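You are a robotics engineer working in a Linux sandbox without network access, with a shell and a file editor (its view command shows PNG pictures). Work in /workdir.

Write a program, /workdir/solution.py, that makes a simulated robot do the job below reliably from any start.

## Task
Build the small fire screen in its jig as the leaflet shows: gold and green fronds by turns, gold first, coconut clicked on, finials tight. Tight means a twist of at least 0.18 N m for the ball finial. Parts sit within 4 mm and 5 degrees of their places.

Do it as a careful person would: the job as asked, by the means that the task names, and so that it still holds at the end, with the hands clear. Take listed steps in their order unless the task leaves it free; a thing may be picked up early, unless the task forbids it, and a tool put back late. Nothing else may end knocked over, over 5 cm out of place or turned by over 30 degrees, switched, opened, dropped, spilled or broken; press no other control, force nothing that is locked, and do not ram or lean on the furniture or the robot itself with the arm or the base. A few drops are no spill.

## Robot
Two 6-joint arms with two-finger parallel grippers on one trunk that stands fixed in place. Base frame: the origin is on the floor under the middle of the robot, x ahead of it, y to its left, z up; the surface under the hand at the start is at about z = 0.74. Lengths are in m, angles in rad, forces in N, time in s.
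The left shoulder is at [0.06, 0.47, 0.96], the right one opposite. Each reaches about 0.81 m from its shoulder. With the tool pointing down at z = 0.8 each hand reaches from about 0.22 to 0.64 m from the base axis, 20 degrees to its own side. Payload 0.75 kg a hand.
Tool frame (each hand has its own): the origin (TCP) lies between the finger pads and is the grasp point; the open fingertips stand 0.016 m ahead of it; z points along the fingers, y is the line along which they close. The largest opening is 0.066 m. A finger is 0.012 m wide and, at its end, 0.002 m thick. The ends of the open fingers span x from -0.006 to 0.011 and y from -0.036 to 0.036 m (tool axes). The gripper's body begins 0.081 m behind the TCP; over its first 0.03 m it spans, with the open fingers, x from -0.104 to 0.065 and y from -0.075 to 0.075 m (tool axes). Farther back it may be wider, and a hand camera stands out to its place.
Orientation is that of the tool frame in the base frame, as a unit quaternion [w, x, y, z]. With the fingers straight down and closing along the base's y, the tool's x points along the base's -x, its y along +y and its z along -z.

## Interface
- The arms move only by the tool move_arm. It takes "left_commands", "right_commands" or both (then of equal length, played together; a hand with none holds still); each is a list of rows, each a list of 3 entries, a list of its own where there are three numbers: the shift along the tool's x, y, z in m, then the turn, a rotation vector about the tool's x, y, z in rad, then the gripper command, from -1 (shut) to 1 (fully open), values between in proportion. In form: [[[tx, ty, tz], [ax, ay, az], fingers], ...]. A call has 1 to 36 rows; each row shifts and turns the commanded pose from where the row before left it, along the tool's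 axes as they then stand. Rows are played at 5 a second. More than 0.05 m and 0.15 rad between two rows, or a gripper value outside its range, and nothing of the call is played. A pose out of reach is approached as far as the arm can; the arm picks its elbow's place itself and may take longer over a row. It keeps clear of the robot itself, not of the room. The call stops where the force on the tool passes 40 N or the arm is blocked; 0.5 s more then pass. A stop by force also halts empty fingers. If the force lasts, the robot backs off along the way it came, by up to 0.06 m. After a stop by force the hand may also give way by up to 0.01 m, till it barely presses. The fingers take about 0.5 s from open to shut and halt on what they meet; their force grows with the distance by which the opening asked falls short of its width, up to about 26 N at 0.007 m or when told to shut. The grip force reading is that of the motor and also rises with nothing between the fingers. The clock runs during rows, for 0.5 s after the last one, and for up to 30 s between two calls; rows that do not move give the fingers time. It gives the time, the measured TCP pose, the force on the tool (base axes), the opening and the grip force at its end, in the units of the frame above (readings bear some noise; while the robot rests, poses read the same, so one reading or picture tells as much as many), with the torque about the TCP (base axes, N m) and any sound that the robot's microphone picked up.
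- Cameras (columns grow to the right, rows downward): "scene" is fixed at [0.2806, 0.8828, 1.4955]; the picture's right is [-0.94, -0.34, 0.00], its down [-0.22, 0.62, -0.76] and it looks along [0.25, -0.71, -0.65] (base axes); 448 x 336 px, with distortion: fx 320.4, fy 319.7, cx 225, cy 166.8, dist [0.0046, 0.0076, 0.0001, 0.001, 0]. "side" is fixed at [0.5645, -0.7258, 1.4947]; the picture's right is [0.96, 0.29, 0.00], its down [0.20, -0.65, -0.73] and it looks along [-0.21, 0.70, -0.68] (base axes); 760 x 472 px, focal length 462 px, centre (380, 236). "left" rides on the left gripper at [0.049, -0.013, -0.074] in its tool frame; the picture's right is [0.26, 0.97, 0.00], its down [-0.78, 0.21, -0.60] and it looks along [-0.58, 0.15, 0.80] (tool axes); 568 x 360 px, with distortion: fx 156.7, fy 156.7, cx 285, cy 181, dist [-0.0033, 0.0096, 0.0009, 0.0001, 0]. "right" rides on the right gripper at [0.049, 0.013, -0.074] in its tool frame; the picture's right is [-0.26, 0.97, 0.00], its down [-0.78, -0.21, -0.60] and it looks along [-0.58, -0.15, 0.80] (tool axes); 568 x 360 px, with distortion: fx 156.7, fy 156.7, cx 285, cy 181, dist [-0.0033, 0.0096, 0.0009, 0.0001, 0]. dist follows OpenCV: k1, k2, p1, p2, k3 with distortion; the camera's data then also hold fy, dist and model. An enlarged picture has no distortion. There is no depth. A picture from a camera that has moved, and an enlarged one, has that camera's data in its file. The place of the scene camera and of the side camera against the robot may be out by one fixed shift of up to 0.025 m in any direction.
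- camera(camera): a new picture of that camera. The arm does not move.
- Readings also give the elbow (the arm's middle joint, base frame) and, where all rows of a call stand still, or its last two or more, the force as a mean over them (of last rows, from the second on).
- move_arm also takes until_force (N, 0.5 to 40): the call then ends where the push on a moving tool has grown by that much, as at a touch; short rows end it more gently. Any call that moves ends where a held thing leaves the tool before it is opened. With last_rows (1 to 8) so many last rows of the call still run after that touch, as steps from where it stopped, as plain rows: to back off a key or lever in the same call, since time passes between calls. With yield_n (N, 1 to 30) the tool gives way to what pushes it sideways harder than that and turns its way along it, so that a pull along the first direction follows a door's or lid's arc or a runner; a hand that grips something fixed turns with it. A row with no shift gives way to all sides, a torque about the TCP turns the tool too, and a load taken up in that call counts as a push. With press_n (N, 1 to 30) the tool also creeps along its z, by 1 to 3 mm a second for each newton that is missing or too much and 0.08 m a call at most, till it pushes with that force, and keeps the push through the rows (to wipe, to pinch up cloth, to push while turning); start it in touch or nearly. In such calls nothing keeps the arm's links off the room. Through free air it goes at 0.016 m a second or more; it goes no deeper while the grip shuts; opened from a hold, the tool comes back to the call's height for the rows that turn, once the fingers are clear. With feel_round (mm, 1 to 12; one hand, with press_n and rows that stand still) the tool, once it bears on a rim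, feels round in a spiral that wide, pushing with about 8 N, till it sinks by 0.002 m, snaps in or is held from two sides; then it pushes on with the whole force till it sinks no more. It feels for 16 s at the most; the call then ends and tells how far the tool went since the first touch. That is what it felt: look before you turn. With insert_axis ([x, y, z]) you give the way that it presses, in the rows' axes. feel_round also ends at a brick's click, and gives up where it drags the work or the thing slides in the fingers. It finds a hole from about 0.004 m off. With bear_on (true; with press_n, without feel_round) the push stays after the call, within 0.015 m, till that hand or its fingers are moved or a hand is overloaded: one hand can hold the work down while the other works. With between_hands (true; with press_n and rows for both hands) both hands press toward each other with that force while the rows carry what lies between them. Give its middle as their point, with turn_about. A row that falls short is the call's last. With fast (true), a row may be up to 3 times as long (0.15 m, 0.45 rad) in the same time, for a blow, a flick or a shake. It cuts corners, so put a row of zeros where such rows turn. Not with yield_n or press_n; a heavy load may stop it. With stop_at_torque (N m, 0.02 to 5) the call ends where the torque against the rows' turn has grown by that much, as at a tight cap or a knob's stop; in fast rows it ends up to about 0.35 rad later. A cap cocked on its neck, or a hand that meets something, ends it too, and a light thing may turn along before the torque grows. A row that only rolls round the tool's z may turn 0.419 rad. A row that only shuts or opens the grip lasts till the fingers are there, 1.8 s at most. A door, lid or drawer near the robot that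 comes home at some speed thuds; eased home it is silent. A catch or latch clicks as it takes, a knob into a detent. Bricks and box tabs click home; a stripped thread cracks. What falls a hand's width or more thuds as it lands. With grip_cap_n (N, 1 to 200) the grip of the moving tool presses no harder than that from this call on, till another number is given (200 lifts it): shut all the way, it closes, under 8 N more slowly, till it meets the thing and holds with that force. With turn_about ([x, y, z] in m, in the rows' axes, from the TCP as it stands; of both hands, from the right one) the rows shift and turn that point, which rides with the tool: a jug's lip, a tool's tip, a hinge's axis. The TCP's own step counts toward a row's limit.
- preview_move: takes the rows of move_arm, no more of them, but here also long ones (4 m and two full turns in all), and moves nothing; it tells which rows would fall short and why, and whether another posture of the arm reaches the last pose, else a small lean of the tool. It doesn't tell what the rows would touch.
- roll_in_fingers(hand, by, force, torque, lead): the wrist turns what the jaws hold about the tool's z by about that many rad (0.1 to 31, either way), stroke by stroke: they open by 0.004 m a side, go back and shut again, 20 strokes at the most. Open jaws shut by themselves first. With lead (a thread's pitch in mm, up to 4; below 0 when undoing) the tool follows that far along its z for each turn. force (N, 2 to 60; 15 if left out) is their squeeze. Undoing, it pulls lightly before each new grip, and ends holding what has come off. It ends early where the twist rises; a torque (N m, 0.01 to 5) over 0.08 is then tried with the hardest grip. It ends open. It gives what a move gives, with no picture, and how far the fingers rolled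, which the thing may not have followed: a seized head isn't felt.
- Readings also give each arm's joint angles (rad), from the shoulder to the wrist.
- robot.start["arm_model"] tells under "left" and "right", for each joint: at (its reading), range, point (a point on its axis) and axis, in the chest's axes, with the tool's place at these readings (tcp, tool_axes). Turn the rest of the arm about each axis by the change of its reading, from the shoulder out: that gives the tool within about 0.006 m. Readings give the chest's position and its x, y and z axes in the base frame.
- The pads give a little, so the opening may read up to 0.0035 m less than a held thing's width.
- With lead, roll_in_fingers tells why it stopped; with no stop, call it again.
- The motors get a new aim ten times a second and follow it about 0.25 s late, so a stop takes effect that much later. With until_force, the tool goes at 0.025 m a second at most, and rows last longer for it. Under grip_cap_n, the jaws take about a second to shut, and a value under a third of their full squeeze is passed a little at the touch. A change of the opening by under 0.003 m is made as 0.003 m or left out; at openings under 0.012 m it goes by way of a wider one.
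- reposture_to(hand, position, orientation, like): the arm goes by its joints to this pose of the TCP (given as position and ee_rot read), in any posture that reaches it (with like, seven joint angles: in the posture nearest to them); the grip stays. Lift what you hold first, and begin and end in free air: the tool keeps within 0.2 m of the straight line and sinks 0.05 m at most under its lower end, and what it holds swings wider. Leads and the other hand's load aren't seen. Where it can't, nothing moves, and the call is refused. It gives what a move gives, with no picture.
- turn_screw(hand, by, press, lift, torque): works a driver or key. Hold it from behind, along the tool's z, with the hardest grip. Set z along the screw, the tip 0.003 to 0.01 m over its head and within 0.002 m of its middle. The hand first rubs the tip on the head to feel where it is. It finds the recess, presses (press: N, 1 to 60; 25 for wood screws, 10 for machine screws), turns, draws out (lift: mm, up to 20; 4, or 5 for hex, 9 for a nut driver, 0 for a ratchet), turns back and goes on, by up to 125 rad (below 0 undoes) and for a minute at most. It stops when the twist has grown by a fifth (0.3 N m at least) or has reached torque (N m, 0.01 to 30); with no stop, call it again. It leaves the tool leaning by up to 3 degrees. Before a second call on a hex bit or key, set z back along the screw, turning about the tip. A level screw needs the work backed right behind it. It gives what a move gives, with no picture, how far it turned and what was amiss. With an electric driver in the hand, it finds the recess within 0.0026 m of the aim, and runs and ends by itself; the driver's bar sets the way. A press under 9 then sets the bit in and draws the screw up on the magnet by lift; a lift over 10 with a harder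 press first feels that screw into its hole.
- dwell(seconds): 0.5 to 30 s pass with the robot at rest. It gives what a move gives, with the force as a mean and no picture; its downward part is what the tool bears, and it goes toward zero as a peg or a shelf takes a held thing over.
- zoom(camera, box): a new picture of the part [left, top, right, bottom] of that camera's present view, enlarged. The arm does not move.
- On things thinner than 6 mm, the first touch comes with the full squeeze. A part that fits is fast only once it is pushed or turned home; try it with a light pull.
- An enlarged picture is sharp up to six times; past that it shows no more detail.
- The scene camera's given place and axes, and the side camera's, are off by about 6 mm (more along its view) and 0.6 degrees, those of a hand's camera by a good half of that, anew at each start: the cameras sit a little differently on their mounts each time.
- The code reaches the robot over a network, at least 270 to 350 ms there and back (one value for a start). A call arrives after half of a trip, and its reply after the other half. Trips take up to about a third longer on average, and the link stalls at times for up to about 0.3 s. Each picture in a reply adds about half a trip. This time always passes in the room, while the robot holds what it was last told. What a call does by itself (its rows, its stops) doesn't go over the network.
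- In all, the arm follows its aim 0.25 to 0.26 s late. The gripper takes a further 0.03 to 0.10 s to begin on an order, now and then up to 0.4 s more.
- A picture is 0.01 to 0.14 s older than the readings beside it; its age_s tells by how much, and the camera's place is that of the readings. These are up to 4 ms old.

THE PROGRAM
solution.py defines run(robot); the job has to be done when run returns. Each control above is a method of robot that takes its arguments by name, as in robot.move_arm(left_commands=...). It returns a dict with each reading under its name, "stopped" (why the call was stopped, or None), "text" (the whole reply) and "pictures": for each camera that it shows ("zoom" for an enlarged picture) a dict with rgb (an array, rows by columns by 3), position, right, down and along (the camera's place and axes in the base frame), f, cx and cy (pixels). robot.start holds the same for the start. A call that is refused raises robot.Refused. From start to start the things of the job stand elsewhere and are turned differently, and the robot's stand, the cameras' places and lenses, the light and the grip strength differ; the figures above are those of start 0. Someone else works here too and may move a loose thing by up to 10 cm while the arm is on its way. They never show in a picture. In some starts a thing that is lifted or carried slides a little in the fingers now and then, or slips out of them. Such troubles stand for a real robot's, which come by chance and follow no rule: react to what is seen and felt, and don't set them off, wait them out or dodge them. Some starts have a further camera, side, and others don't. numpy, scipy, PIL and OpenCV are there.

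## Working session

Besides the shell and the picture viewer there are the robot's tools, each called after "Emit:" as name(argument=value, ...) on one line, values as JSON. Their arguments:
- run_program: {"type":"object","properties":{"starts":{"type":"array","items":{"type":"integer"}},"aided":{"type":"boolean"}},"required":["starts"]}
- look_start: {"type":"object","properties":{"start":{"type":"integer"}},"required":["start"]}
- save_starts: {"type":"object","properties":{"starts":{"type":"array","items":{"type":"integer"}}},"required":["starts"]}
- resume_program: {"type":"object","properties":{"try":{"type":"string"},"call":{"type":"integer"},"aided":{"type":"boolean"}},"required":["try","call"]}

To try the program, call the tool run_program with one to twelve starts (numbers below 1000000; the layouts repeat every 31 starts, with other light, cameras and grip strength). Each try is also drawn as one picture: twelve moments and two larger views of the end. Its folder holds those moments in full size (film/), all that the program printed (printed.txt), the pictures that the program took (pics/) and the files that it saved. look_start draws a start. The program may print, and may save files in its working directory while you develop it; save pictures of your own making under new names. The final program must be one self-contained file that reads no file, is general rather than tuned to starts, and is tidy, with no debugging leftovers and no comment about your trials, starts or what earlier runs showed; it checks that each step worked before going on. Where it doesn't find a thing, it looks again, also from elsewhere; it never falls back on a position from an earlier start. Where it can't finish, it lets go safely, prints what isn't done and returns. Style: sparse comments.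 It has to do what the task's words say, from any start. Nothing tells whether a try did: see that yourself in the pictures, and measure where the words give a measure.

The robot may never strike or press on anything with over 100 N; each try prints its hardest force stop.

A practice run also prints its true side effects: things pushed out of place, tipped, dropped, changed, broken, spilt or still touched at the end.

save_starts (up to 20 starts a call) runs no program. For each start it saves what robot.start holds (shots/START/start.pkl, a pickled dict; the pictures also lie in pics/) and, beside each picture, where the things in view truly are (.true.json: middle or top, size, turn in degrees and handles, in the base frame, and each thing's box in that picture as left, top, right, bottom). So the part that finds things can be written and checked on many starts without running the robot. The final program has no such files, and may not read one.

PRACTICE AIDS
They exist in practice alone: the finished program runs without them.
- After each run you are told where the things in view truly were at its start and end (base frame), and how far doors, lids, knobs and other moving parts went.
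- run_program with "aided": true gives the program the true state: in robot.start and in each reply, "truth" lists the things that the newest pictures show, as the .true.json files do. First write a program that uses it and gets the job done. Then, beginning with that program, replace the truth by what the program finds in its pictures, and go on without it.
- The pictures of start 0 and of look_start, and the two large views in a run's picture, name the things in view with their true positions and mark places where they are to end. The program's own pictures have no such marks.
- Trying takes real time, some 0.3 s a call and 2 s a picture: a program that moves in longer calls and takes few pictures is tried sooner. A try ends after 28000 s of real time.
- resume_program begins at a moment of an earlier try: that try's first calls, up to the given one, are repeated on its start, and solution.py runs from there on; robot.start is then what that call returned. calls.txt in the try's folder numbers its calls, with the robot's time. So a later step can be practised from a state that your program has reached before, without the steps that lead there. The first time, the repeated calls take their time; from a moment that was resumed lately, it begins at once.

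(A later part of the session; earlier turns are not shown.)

Emit:
run_program(starts=[44,45,46,47,48,49,50,51,52,53], aided=true)

```text
start 44: the program ran to its end; ended at 896 s after 605 calls; force stops 0; side effects: none; picture: runs/015_start44/film.png
truly, at the start (base frame, m): socketed copper rail middle [0.374, 0.159, 0.796], turned -91.0 degrees; plain copper rail middle [0.306, 0.16, 0.782], turned -91.0 degrees; arched foot middle [0.725, -0.331, 0.796], turned -96.0 degrees; copper upright middle [0.574, -0.292, 0.875], turned -85.0 degrees; arched foot middle [0.479, -0.452, 0.755], turned -64.0 degrees; copper upright middle [0.628, -0.343, 0.875], turned -85.0 degrees; brass mesh panel middle [0.443, 0.626, 0.859], turned 1.0 degrees; palm trunk middle [0.485, 0.196, 0.759], turned 69.0 degrees; drooping gold frond middle [0.596, 0.411, 0.813], turned -92.0 degrees; arching gold frond middle [0.532, 0.437, 0.799], turned -92.0 degrees; rising gold frond middle [0.461, 0.443, 0.794], turned -92.0 degrees; upright gold frond middle [0.396, 0.427, 0.816], turned -92.0 degrees; drooping green frond middle [0.628, -0.131, 0.813], turned -94.0 degrees; arching green frond middle [0.562, -0.151, 0.799], turned -94.0 degrees; rising green frond middle [0.491, -0.15, 0.794], turned -94.0 degrees; upright green frond middle [0.427, -0.128, 0.816], turned -94.0 degrees
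truly, at the end (base frame, m): socketed copper rail middle [0.513, 0.16, 0.814], turned -90.0 degrees; plain copper rail middle [0.302, 0.161, 0.782], turned -92.0 degrees; arched foot middle [0.535, 0.0, 0.797], turned -90.0 degrees; copper upright middle [0.574, -0.293, 0.875], turned -85.0 degrees; arched foot middle [0.535, 0.32, 0.797], turned -90.0 degrees; copper upright middle [0.294, -0.359, 0.857], turned -20.0 degrees; brass mesh panel middle [0.443, 0.626, 0.859], turned 1.0 degrees; palm trunk middle [0.491, 0.088, 0.894], turned -90.0 degrees; drooping gold frond middle [0.489, 0.129, 0.884], turned -90.0 degrees; arching gold frond middle [0.492, 0.152, 0.922], turned -90.0 degrees; rising gold frond middle [0.489, 0.157, 0.966], turned -90.0 degrees; upright gold frond middle [0.395, 0.427, 0.816], turned -92.0 degrees; drooping green frond middle [0.489, 0.077, 0.893], turned -90.0 degrees; arching green frond middle [0.492, 0.056, 0.929], turned -90.0 degrees; rising green frond middle [0.375, -0.095, 0.742], turned 117.0 degrees; upright green frond middle [0.338, -0.195, 0.855], turned -90.0 degrees
the foot has moved
no grip brings the foot to its place
the foot is not where it was expected
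the foot has moved
no grip brings the foot to its place
no grip brings the foot to its place
no grip brings the foot to its place
no grip brings the foot to its place
the arching green frond has moved
the rising green frond is not where it was expected
no grip brings the rising green frond to its place
no grip brings the rising green frond to its place
the finial is not where it was expected
no grip brings the rising green frond to its place
no grip brings the rising green frond to its place
the finial is not where it was expected
no grip brings the rising green frond to its place
Not done: rising green frond, upright gold frond, upright green frond, coconut, upright, upright, panel, plain rail, finial, finial

start 45: the program ran to its end; ended at 614 s after 464 calls; force stops 0; side effects: none; picture: runs/015_start45/film.png
truly, at the start (base frame, m): socketed copper rail middle [0.439, 0.06, 0.796], turned -90.0 degrees; plain copper rail middle [0.37, 0.06, 0.782], turned -90.0 degrees; arched foot middle [0.54, -0.503, 0.787], turned -87.0 degrees; copper upright middle [0.604, -0.366, 0.875], turned -88.0 degrees; arched foot middle [0.404, -0.402, 0.796], turned 53.0 degrees; copper upright middle [0.655, -0.42, 0.875], turned -88.0 degrees; brass mesh panel middle [0.512, 0.519, 0.859], turned -3.0 degrees; palm trunk middle [0.539, 0.169, 0.762], turned -75.0 degrees; drooping gold frond middle [0.639, 0.319, 0.813], turned -91.0 degrees; arching gold frond middle [0.575, 0.345, 0.799], turned -91.0 degrees; rising gold frond middle [0.504, 0.35, 0.794], turned -91.0 degrees; upright gold frond middle [0.439, 0.334, 0.816], turned -91.0 degrees; drooping green frond middle [0.719, -0.207, 0.813], turned -90.0 degrees; arching green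 frond middle [0.653, -0.231, 0.799], turned -90.0 degrees; rising green frond middle [0.582, -0.234, 0.794], turned -90.0 degrees; upright green frond middle [0.518, -0.216, 0.816], turned -90.0 degrees
truly, at the end (base frame, m): socketed copper rail middle [0.564, 0.06, 0.814], turned -90.0 degrees; plain copper rail middle [0.369, 0.06, 0.782], turned -90.0 degrees; arched foot middle [0.585, -0.1, 0.797], turned -90.0 degrees; copper upright middle [0.604, -0.366, 0.875], turned -88.0 degrees; arched foot middle [0.585, 0.22, 0.797], turned 90.0 degrees; copper upright middle [0.655, -0.42, 0.875], turned -88.0 degrees; brass mesh panel middle [0.512, 0.519, 0.859], turned -3.0 degrees; palm trunk middle [0.541, -0.013, 0.894], turned -90.0 degrees; drooping gold frond middle [0.54, 0.028, 0.884], turned -91.0 degrees; arching gold frond middle [0.575, 0.344, 0.8], turned -91.0 degrees; rising gold frond middle [0.504, 0.35, 0.794], turned -91.0 degrees; upright gold frond middle [0.44, 0.333, 0.816], turned -91.0 degrees; drooping green frond middle [0.541, -0.02, 0.892], turned -90.0 degrees; arching green frond middle [0.655, -0.23, 0.799], turned -90.0 degrees; rising green frond middle [0.584, -0.234, 0.794], turned -90.0 degrees; upright green frond middle [0.519, -0.215, 0.816], turned -90.0 degrees
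a move was stopped: the arching gold frond slipped out
the arching gold frond has moved
the arching gold frond has moved
the arching gold frond is not where it was expected
no grip brings the arching gold frond to its place
no grip brings the arching gold frond to its place
no grip brings the arching gold frond to its place
no grip brings the arching gold frond to its place
no grip brings the arching gold frond to its place
no grip brings the arching gold frond to its place
no grip brings the arching gold frond to its place
no grip brings the arching gold frond to its place
Not done: arching gold frond, arching green frond, rising gold frond, rising green frond, upright gold frond, upright green frond, coconut, upright, upright, panel, plain rail, finial, finial

start 46: the program ran to its end; ended at 2707 s after 1408 calls; force stops 1, the hardest at 47 N; side effects: none; picture: runs/015_start46/film.png
truly, at the start (base frame, m): socketed copper rail middle [0.372, 0.062, 0.796], turned -91.0 degrees; plain copper rail middle [0.304, 0.062, 0.782], turned -91.0 degrees; arched foot middle [0.381, -0.364, 0.805], turned -98.0 degrees; copper upright middle [0.515, -0.382, 0.875], turned -98.0 degrees; arched foot middle [0.443, -0.494, 0.796], turned -45.0 degrees; copper upright middle [0.557, -0.443, 0.875], turned -98.0 degrees; brass mesh panel middle [0.515, 0.533, 0.859], turned 3.0 degrees; palm trunk middle [0.615, 0.096, 0.76], turned 134.0 degrees; drooping gold frond middle [0.587, 0.347, 0.813], turned -91.0 degrees; arching gold frond middle [0.522, 0.372, 0.799], turned -91.0 degrees; rising gold frond middle [0.451, 0.377, 0.794], turned -91.0 degrees; upright gold frond middle [0.386, 0.359, 0.816], turned -91.0 degrees; drooping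 green frond middle [0.576, -0.202, 0.813], turned -88.0 degrees; arching green frond middle [0.512, -0.227, 0.799], turned -89.0 degrees; rising green frond middle [0.441, -0.233, 0.794], turned -89.0 degrees; upright green frond middle [0.376, -0.216, 0.816], turned -89.0 degrees
truly, at the end (base frame, m): socketed copper rail middle [0.513, 0.06, 0.814], turned -90.0 degrees; plain copper rail middle [0.534, 0.059, 1.026], turned 90.0 degrees; arched foot middle [0.535, 0.22, 0.797], turned 90.0 degrees; copper upright middle [0.534, 0.22, 0.936], turned -9.0 degrees; arched foot middle [0.535, -0.1, 0.797], turned 90.0 degrees; copper upright middle [0.534, -0.1, 0.936], turned -115.0 degrees; brass mesh panel middle [0.534, 0.06, 0.917], turned -90.0 degrees; palm trunk middle [0.492, -0.013, 0.894], turned -90.0 degrees; drooping gold frond middle [0.489, 0.029, 0.885], turned -90.0 degrees; arching gold frond middle [0.493, 0.052, 0.922], turned -90.0 degrees; rising gold frond middle [0.489, 0.055, 0.968], turned -90.0 degrees; upright gold frond middle [0.494, 0.037, 1.005], turned -93.0 degrees; drooping green frond middle [0.489, -0.023, 0.893], turned -90.0 degrees; arching green frond middle [0.493, -0.045, 0.931], turned -90.0 degrees; rising green frond middle [0.487, -0.047, 0.978], turned -93.0 degrees; upright green frond middle [0.493, -0.031, 1.012], turned -90.0 degrees
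no grip moves the trunk aside
the left arm cannot follow a straight line
a move was stopped: stopped in row 10 (left hand): the arm was blocked; the commanded pose is now the measured one
the socketed rail has moved
the rising gold frond sticks to the gold rack
a move was stopped: stopped in row 4 (left hand): the force on the tool passed its limit at 47 N (the readings are from after the stop); the commanded pose is now the measured one
no grip brings the coconut to its place
no grip brings the coconut to its place
the coconut is not where it was expected
no clear path for the right arm
the upright has moved
the upright has moved
the panel does not sit in its place
a move was stopped: stopped in row 6 (left hand): the arm was blocked; the commanded pose is now the measured one
the panel does not sit in its place
the left arm cannot follow a straight line
the panel has moved
the plain rail has moved
the plain rail sticks to the rail rack
a move was stopped: the plain rail slipped out
the plain rail does not sit in its place
a move was stopped: the finial slipped out
a move was stopped: the finial slipped out
the finial does not run down its thread
the fingers slip on a finial before its twist is confirmed
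The fire screen is built.

start 47: the program ran to its end; ended at 1939 s after 1042 calls; force stops 0; side effects: none; picture: runs/015_start47/film.png
truly, at the start (base frame, m): socketed copper rail middle [0.389, 0.21, 0.796], turned -90.0 degrees; plain copper rail middle [0.32, 0.21, 0.782], turned -90.0 degrees; arched foot middle [0.572, -0.369, 0.796], turned 161.0 degrees; copper upright middle [0.605, -0.259, 0.875], turned -105.0 degrees; arched foot middle [0.404, -0.17, 0.767], turned 64.0 degrees; copper upright middle [0.639, -0.325, 0.875], turned -105.0 degrees; brass mesh panel middle [0.447, 0.692, 0.859], turned 15.0 degrees; palm trunk middle [0.585, 0.352, 0.762], turned 52.0 degrees; drooping gold frond middle [0.601, 0.493, 0.813], turned -86.0 degrees; arching gold frond middle [0.535, 0.513, 0.799], turned -86.0 degrees; rising gold frond middle [0.463, 0.512, 0.794], turned -86.0 degrees; upright gold frond middle [0.4, 0.49, 0.816], turned -86.0 degrees; drooping green frond middle [0.635, -0.064, 0.813], turned -92.0 degrees; arching green frond middle [0.569, -0.086, 0.799], turned -92.0 degrees; rising green frond middle [0.498, -0.087, 0.794], turned -92.0 degrees; upright green frond middle [0.434, -0.067, 0.816], turned -92.0 degrees
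truly, at the end (base frame, m): socketed copper rail middle [0.513, 0.21, 0.814], turned -90.0 degrees; plain copper rail middle [0.534, 0.21, 1.026], turned -90.0 degrees; arched foot middle [0.535, 0.05, 0.797], turned -90.0 degrees; copper upright middle [0.534, 0.37, 0.936], turned 58.0 degrees; arched foot middle [0.535, 0.37, 0.797], turned 90.0 degrees; copper upright middle [0.534, 0.05, 0.936], turned -98.0 degrees; brass mesh panel middle [0.529, 0.209, 0.917], turned -90.0 degrees; palm trunk middle [0.492, 0.138, 0.894], turned -90.0 degrees; drooping gold frond middle [0.49, 0.179, 0.885], turned -90.0 degrees; arching gold frond middle [0.493, 0.203, 0.922], turned -90.0 degrees; rising gold frond middle [0.49, 0.206, 0.968], turned -90.0 degrees; upright gold frond middle [0.494, 0.187, 1.005], turned -93.0 degrees; drooping green frond middle [0.49, 0.128, 0.893], turned -90.0 degrees; arching green frond middle [0.493, 0.105, 0.931], turned -90.0 degrees; rising green frond middle [0.488, 0.103, 0.978], turned -91.0 degrees; upright green frond middle [0.493, 0.119, 1.012], turned -90.0 degrees
a move was stopped: the trunk slipped out
the plain rail does not sit in its place
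the fingers slip on a finial before its twist is confirmed
The fire screen is built.

start 48: the program ran to its end; ended at 599 s after 419 calls; force stops 0; side effects: none; picture: runs/015_start48/film.png
truly, at the start (base frame, m): socketed copper rail middle [0.373, 0.097, 0.796], turned -87.0 degrees; plain copper rail middle [0.304, 0.094, 0.782], turned -87.0 degrees; arched foot middle [0.626, -0.388, 0.787], turned -155.0 degrees; copper upright middle [0.509, -0.321, 0.875], turned -94.0 degrees; arched foot middle [0.484, -0.469, 0.787], turned 115.0 degrees; copper upright middle [0.555, -0.38, 0.875], turned -94.0 degrees; brass mesh panel middle [0.575, 0.587, 0.859], turned 3.0 degrees; palm trunk middle [0.526, 0.283, 0.761], turned -148.0 degrees; drooping gold frond middle [0.606, 0.366, 0.813], turned -88.0 degrees; arching gold frond middle [0.54, 0.387, 0.799], turned -88.0 degrees; rising gold frond middle [0.469, 0.389, 0.794], turned -88.0 degrees; upright gold frond middle [0.405, 0.369, 0.816], turned -88.0 degrees; drooping green frond middle [0.598, -0.149, 0.813], turned -90.0 degrees; arching green frond middle [0.533, -0.173, 0.799], turned -90.0 degrees; rising green frond middle [0.462, -0.177, 0.794], turned -90.0 degrees; upright green frond middle [0.397, -0.159, 0.816], turned -90.0 degrees
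truly, at the end (base frame, m): socketed copper rail middle [0.513, 0.11, 0.814], turned -90.0 degrees; plain copper rail middle [0.304, 0.094, 0.782], turned -87.0 degrees; arched foot middle [0.535, 0.27, 0.797], turned -90.0 degrees; copper upright middle [0.509, -0.321, 0.875], turned -94.0 degrees; arched foot middle [0.535, -0.05, 0.797], turned 90.0 degrees; copper upright middle [0.555, -0.38, 0.875], turned -94.0 degrees; brass mesh panel middle [0.575, 0.587, 0.859], turned 3.0 degrees; palm trunk middle [0.492, 0.037, 0.894], turned -90.0 degrees; drooping gold frond middle [0.489, 0.079, 0.885], turned -90.0 degrees; arching gold frond middle [0.492, 0.101, 0.919], turned -90.0 degrees; rising gold frond middle [0.468, 0.388, 0.794], turned -89.0 degrees; upright gold frond middle [0.404, 0.369, 0.816], turned -89.0 degrees; drooping green frond middle [0.49, 0.028, 0.893], turned -90.0 degrees; arching green frond middle [0.591, -0.139, 0.757], turned -93.0 degrees; rising green frond middle [0.462, -0.177, 0.794], turned -90.0 degrees; upright green frond middle [0.398, -0.159, 0.816], turned -90.0 degrees
the trunk has moved
a move was stopped: the arching green frond slipped out
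no grip brings the arching green frond to its place
no grip brings the arching green frond to its place
no grip brings the arching green frond to its place
no grip brings the arching green frond to its place
no grip brings the arching green frond to its place
no grip brings the arching green frond to its place
no grip brings the arching green frond to its place
no grip brings the arching green frond to its place
no grip brings the arching green frond to its place
no grip brings the arching green frond to its place
no grip brings the arching green frond to its place
Not done: arching green frond, rising gold frond, rising green frond, upright gold frond, upright green frond, coconut, upright, upright, panel, plain rail, finial, finial

start 49: the program ran to its end; ended at 843 s after 501 calls; force stops 0; side effects: none; picture: runs/015_start49/film.png
truly, at the start (base frame, m): socketed copper rail middle [0.37, 0.11, 0.796], turned -88.0 degrees; plain copper rail middle [0.301, 0.107, 0.782], turned -88.0 degrees; arched foot middle [0.452, -0.342, 0.805], turned -59.0 degrees; copper upright middle [0.554, -0.32, 0.875], turned -72.0 degrees; arched foot middle [0.484, -0.434, 0.787], turned 107.0 degrees; copper upright middle [0.619, -0.357, 0.875], turned -72.0 degrees; brass mesh panel middle [0.471, 0.593, 0.859], turned -2.0 degrees; palm trunk middle [0.408, 0.5, 0.769], turned -45.0 degrees; drooping gold frond middle [0.603, 0.405, 0.813], turned -92.0 degrees; arching gold frond middle [0.539, 0.431, 0.799], turned -92.0 degrees; rising gold frond middle [0.468, 0.437, 0.794], turned -92.0 degrees; upright gold frond middle [0.403, 0.421, 0.816], turned -92.0 degrees; drooping green frond middle [0.62, -0.149, 0.813], turned -88.0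 degrees; arching green frond middle [0.556, -0.175, 0.799], turned -88.0 degrees; rising green frond middle [0.485, -0.181, 0.794], turned -88.0 degrees; upright green frond middle [0.42, -0.166, 0.816], turned -88.0 degrees
truly, at the end (base frame, m): socketed copper rail middle [0.513, 0.11, 0.814], turned -90.0 degrees; plain copper rail middle [0.301, 0.107, 0.782], turned -88.0 degrees; arched foot middle [0.535, 0.27, 0.797], turned 90.0 degrees; copper upright middle [0.554, -0.32, 0.875], turned -72.0 degrees; arched foot middle [0.535, -0.05, 0.797], turned 90.0 degrees; copper upright middle [0.619, -0.357, 0.875], turned -72.0 degrees; brass mesh panel middle [0.471, 0.593, 0.859], turned -2.0 degrees; palm trunk middle [0.491, 0.038, 0.894], turned -90.0 degrees; drooping gold frond middle [0.489, 0.079, 0.884], turned -90.0 degrees; arching gold frond middle [0.492, 0.102, 0.922], turned -90.0 degrees; rising gold frond middle [0.488, 0.107, 0.966], turned -90.0 degrees; upright gold frond middle [0.401, 0.421, 0.816], turned -92.0 degrees; drooping green frond middle [0.489, 0.027, 0.893], turned -90.0 degrees; arching green frond middle [0.491, 0.006, 0.929], turned -90.0 degrees; rising green frond middle [0.502, -0.192, 0.797], turned -85.0 degrees; upright green frond middle [0.437, -0.18, 0.816], turned -85.0 degrees
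the trunk has moved
the trunk has moved
the trunk has moved
the trunk has moved
the trunk has moved
the trunk has moved
the rising green frond sticks to the green rack
the rising green frond sticks to the green rack
the rising green frond has moved
the rising green frond has moved
the rising green frond sticks to the green rack
the rising green frond sticks to the green rack
the rising green frond sticks to the green rack
Not done: rising green frond, upright gold frond, upright green frond, coconut, upright, upright, panel, plain rail, finial, finial

start 50: the program ran to its end; ended at 2081 s after 2218 calls; force stops 0; side effects: none; picture: runs/015_start50/film.png
truly, at the start (base frame, m): socketed copper rail middle [0.382, 0.116, 0.796], turned -88.0 degrees; plain copper rail middle [0.313, 0.114, 0.782], turned -88.0 degrees; arched foot middle [0.425, -0.33, 0.805], turned -97.0 degrees; copper upright middle [0.559, -0.346, 0.875], turned -97.0 degrees; arched foot middle [0.38, -0.447, 0.796], turned -49.0 degrees; copper upright middle [0.602, -0.406, 0.875], turned -97.0 degrees; brass mesh panel middle [0.463, 0.542, 0.859], turned -2.0 degrees; palm trunk middle [0.488, 0.72, 0.76], turned -82.0 degrees; drooping gold frond middle [0.598, 0.369, 0.813], turned -90.0 degrees; arching gold frond middle [0.533, 0.393, 0.799], turned -90.0 degrees; rising gold frond middle [0.462, 0.397, 0.794], turned -90.0 degrees; upright gold frond middle [0.397, 0.379, 0.816], turned -90.0 degrees; drooping green frond middle [0.622, -0.173, 0.813], turned -97.0 degrees; arching green frond middle [0.555, -0.188, 0.799], turned -97.0 degrees; rising green frond middle [0.484, -0.183, 0.794], turned -97.0 degrees; upright green frond middle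 [0.422, -0.157, 0.816], turned -97.0 degrees
truly, at the end (base frame, m): socketed copper rail middle [0.514, 0.11, 0.814], turned -90.0 degrees; plain copper rail middle [0.313, 0.114, 0.782], turned -88.0 degrees; arched foot middle [0.535, 0.27, 0.797], turned 90.0 degrees; copper upright middle [0.559, -0.346, 0.875], turned -97.0 degrees; arched foot middle [0.535, -0.05, 0.797], turned 90.0 degrees; copper upright middle [0.602, -0.406, 0.875], turned -97.0 degrees; brass mesh panel middle [0.463, 0.542, 0.859], turned -2.0 degrees; palm trunk middle [0.491, 0.038, 0.894], turned -90.0 degrees; drooping gold frond middle [0.489, 0.079, 0.884], turned -90.0 degrees; arching gold frond middle [0.492, 0.103, 0.922], turned -90.0 degrees; rising gold frond middle [0.488, 0.106, 0.968], turned -91.0 degrees; upright gold frond middle [0.489, 0.087, 1.005], turned -90.0 degrees; drooping green frond middle [0.489, 0.028, 0.893], turned -90.0 degrees; arching green frond middle [0.491, 0.005, 0.931], turned -90.0 degrees; rising green frond middle [0.489, 0.003, 0.977], turned -88.0 degrees; upright green frond middle [0.49, 0.019, 1.012], turned -90.0 degrees
a move was stopped: the coconut slipped out
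the coconut cannot be found
the coconut cannot be found
the coconut cannot be found
the coconut cannot be found
the coconut cannot be found
the coconut cannot be found
the coconut cannot be found
the coconut cannot be found
the coconut cannot be found
the coconut cannot be found
the coconut cannot be found
Not done: coconut, upright, upright, panel, plain rail, finial, finial

start 51: the program ran to its end; ended at 1825 s after 1011 calls; force stops 0; side effects: none; picture: runs/015_start51/film.png
truly, at the start (base frame, m): socketed copper rail middle [0.369, 0.103, 0.796], turned -91.0 degrees; plain copper rail middle [0.3, 0.105, 0.782], turned -91.0 degrees; arched foot middle [0.413, -0.398, 0.805], turned -66.0 degrees; copper upright middle [0.536, -0.343, 0.875], turned -66.0 degrees; arched foot middle [0.488, -0.481, 0.796], turned -36.0 degrees; copper upright middle [0.604, -0.374, 0.875], turned -66.0 degrees; brass mesh panel middle [0.449, 0.58, 0.859], turned 12.0 degrees; palm trunk middle [0.51, 0.149, 0.76], turned -61.0 degrees; drooping gold frond middle [0.613, 0.374, 0.813], turned -92.0 degrees; arching gold frond middle [0.549, 0.399, 0.799], turned -91.0 degrees; rising gold frond middle [0.478, 0.405, 0.794], turned -91.0 degrees; upright gold frond middle [0.413, 0.389, 0.816], turned -91.0 degrees; drooping green frond middle [0.602, -0.154, 0.813], turned -88.0 degrees; arching green frond middle [0.538, -0.18, 0.799], turned -88.0 degrees; rising green frond middle [0.468, -0.187, 0.794], turned -88.0 degrees; upright green frond middle [0.402, -0.171, 0.816], turned -88.0 degrees
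truly, at the end (base frame, m): socketed copper rail middle [0.514, 0.11, 0.814], turned -90.0 degrees; plain copper rail middle [0.535, 0.11, 1.026], turned -90.0 degrees; arched foot middle [0.535, -0.05, 0.797], turned -90.0 degrees; copper upright middle [0.535, 0.27, 0.935], turned -46.0 degrees; arched foot middle [0.535, 0.27, 0.797], turned 90.0 degrees; copper upright middle [0.535, -0.05, 0.936], turned -1.0 degrees; brass mesh panel middle [0.535, 0.11, 0.917], turned -90.0 degrees; palm trunk middle [0.493, 0.037, 0.894], turned -90.0 degrees; drooping gold frond middle [0.491, 0.079, 0.885], turned -90.0 degrees; arching gold frond middle [0.494, 0.102, 0.922], turned -90.0 degrees; rising gold frond middle [0.491, 0.105, 0.968], turned -90.0 degrees; upright gold frond middle [0.496, 0.087, 1.005], turned -94.0 degrees; drooping green frond middle [0.491, 0.027, 0.893], turned -90.0 degrees; arching green frond middle [0.494, 0.004, 0.931], turned -90.0 degrees; rising green frond middle [0.49, 0.003, 0.978], turned -91.0 degrees; upright green frond middle [0.495, 0.019, 1.012], turned -90.0 degrees
the rising green frond sticks to the green rack
the upright green frond does not sit in its place
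the fingers slip on a finial before its twist is confirmed
the fingers slip on a finial before its twist is confirmed
The fire screen is built.

start 52: the program ran to its end; ended at 1418 s after 862 calls; force stops 0; side effects: fs coconut on the floor; picture: runs/015_start52/film.png
truly, at the start (base frame, m): socketed copper rail middle [0.425, 0.126, 0.796], turned -87.0 degrees; plain copper rail middle [0.356, 0.123, 0.782], turned -87.0 degrees; arched foot middle [0.443, -0.38, 0.796], turned -178.0 degrees; copper upright middle [0.572, -0.305, 0.875], turned -88.0 degrees; arched foot middle [0.659, -0.442, 0.787], turned -115.0 degrees; copper upright middle [0.623, -0.359, 0.875], turned -88.0 degrees; brass mesh panel middle [0.517, 0.572, 0.859], turned 6.0 degrees; palm trunk middle [0.62, 0.201, 0.76], turned -58.0 degrees; drooping gold frond middle [0.652, 0.369, 0.813], turned -90.0 degrees; arching gold frond middle [0.587, 0.393, 0.799], turned -90.0 degrees; rising gold frond middle [0.516, 0.397, 0.794], turned -90.0 degrees; upright gold frond middle [0.451, 0.38, 0.816], turned -90.0 degrees; drooping green frond middle [0.648, -0.149, 0.813], turned -90.0 degrees; arching green frond middle [0.583, -0.173, 0.799], turned -90.0 degrees; rising green frond middle [0.512, -0.177, 0.794], turned -90.0 degrees; upright green frond middle [0.447, -0.159, 0.816], turned -90.0 degrees
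truly, at the end (base frame, m): socketed copper rail middle [0.531, 0.117, 0.813], turned -102.0 degrees; plain copper rail middle [0.344, 0.126, 0.782], turned -92.0 degrees; arched foot middle [0.585, 0.27, 0.797], turned -90.0 degrees; copper upright middle [0.572, -0.305, 0.875], turned -88.0 degrees; arched foot middle [0.52, -0.044, 0.796], turned -89.0 degrees; copper upright middle [0.623, -0.359, 0.875], turned -88.0 degrees; brass mesh panel middle [0.517, 0.572, 0.859], turned 6.0 degrees; palm trunk middle [0.495, 0.05, 0.893], turned -102.0 degrees; drooping gold frond middle [0.5, 0.092, 0.883], turned -99.0 degrees; arching gold frond middle [0.507, 0.113, 0.918], turned -101.0 degrees; rising gold frond middle [0.481, 0.071, 0.754], turned 80.0 degrees; upright gold frond middle [0.424, 0.148, 0.755], turned -29.0 degrees; drooping green frond middle [0.49, 0.042, 0.892], turned -102.0 degrees; arching green frond middle [0.487, 0.02, 0.933], turned -102.0 degrees; rising green frond middle [0.534, -0.222, 0.76], turned -33.0 degrees; upright green frond middle [0.707, 0.005, 0.755], turned -67.0 degrees
the arching gold frond sticks to the gold rack
the rising gold frond sticks to the gold rack
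the rising gold frond sticks to the gold rack
the rising green frond is not where it was expected
the upright gold frond sticks to the gold rack
the coconut does not go in
no grip brings the coconut to its place
no grip brings the coconut to its place
the coconut is not where it was expected
the coconut does not go in
no grip moves the coconut aside
no grip moves the coconut aside
no grip moves the coconut aside
no grip moves the coconut aside
no grip moves the coconut aside
no grip moves the coconut aside
no grip moves the coconut aside
no grip moves the coconut aside
no grip moves the coconut aside
no grip moves the coconut aside
no grip moves the coconut aside
Not done: socketed rail, trunk, coconut, upright, upright, panel, plain rail, finial, finial

start 53: the program ran to its end; ended at 2030 s after 1108 calls; force stops 0; side effects: none; picture: runs/015_start53/film.png
truly, at the start (base frame, m): socketed copper rail middle [0.389, 0.06, 0.796], turned -90.0 degrees; plain copper rail middle [0.32, 0.06, 0.782], turned -90.0 degrees; arched foot middle [0.511, -0.479, 0.787], turned 104.0 degrees; copper upright middle [0.57, -0.348, 0.875], turned -88.0 degrees; arched foot middle [0.371, -0.473, 0.796], turned 150.0 degrees; copper upright middle [0.621, -0.402, 0.875], turned -88.0 degrees; brass mesh panel middle [0.458, 0.503, 0.859], turned 3.0 degrees; palm trunk middle [0.339, 0.401, 0.769], turned -47.0 degrees; drooping gold frond middle [0.604, 0.327, 0.813], turned -87.0 degrees; arching gold frond middle [0.538, 0.347, 0.799], turned -87.0 degrees; rising gold frond middle [0.467, 0.348, 0.794], turned -87.0 degrees; upright gold frond middle [0.404, 0.326, 0.816], turned -87.0 degrees; drooping green frond middle [0.603, -0.201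, 0.813], turned -89.0 degrees; arching green frond middle [0.538, -0.225, 0.799], turned -89.0 degrees; rising green frond middle [0.467, -0.23, 0.794], turned -89.0 degrees; upright green frond middle [0.402, -0.212, 0.816], turned -89.0 degrees
truly, at the end (base frame, m): socketed copper rail middle [0.514, 0.06, 0.814], turned -90.0 degrees; plain copper rail middle [0.535, 0.06, 1.026], turned -90.0 degrees; arched foot middle [0.535, -0.1, 0.797], turned 90.0 degrees; copper upright middle [0.535, -0.1, 0.935], turned -102.0 degrees; arched foot middle [0.535, 0.22, 0.797], turned 90.0 degrees; copper upright middle [0.535, 0.22, 0.935], turned -112.0 degrees; brass mesh panel middle [0.54, 0.06, 0.917], turned -90.0 degrees; palm trunk middle [0.493, -0.012, 0.894], turned -90.0 degrees; drooping gold frond middle [0.49, 0.029, 0.885], turned -90.0 degrees; arching gold frond middle [0.494, 0.053, 0.922], turned -90.0 degrees; rising gold frond middle [0.491, 0.056, 0.968], turned -90.0 degrees; upright gold frond middle [0.495, 0.037, 1.005], turned -92.0 degrees; drooping green frond middle [0.491, -0.023, 0.893], turned -90.0 degrees; arching green frond middle [0.494, -0.045, 0.931], turned -90.0 degrees; rising green frond middle [0.49, -0.047, 0.978], turned -91.0 degrees; upright green frond middle [0.495, -0.031, 1.012], turned -90.0 degrees
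the rising gold frond sticks to the gold rack
the rising green frond sticks to the green rack
the upright green frond does not sit in its place
the plain rail does not sit in its place
the finial does not run down its thread
the fingers slip on a finial before its twist is confirmed
The fire screen is built.
```

```bash
cd /workdir; ls runs/015_start47 | grep -v look_ | grep -v ck_; ls runs/015_start47/film; cat runs/015_start47/printed.txt | head; cat lg; cat st
```

```text
calls.pkl
calls.txt
film
film.png
log.txt
pics
printed.txt
solution.py
track.pkl
00_0s.png
01_52s.png
02_108s.png
03_196s.png
04_305s.png
05_485s.png
06_667s.png
07_865s.png
08_1068s.png
09_1322s.png
10_1634s.png
11_1939s.png
a move was stopped: the trunk slipped out
the plain rail does not sit in its place
the fingers slip on a finial before its twist is confirmed
The fire screen is built.
#!/bin/bash
# lg run [from-pattern] [n] : compact log
grep -v "] find\|] register\|survey {" /workdir/runs/$1/log.txt | grep -A${3:-40} -m1 -- "${2:-=====}" | sed -E "s/^\[([0-9]+) [0-9]+s c[0-9]+\]/\1/; s/'(.)(cene|ight|eft|ide)',? ?/\1/g; s/ f:[0-9.\/]+//g; s/ +/ /g; s/\[ /[/g; s/ \]/]/g; s/mm//; s/deg//" | cut -c1-${4:-150}
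#!/bin/bash
# st prefix : one line per run
for d in /workdir/runs/$1*; do echo "${d##*start}: $(grep -c ===== $d/log.txt) $(tail -1 $d/log.txt | cut -c1-110) | $(grep -E 'TROUBLE|REFUSED' $d/log.txt | sed -E 's/^\[([0-9]+) [0-9]+s c[0-9]+\] TROUBLE/\1/; s/ the / /g' | cut -c1-60 | head -${2:-6} | tr '\n' ';')"; done
```

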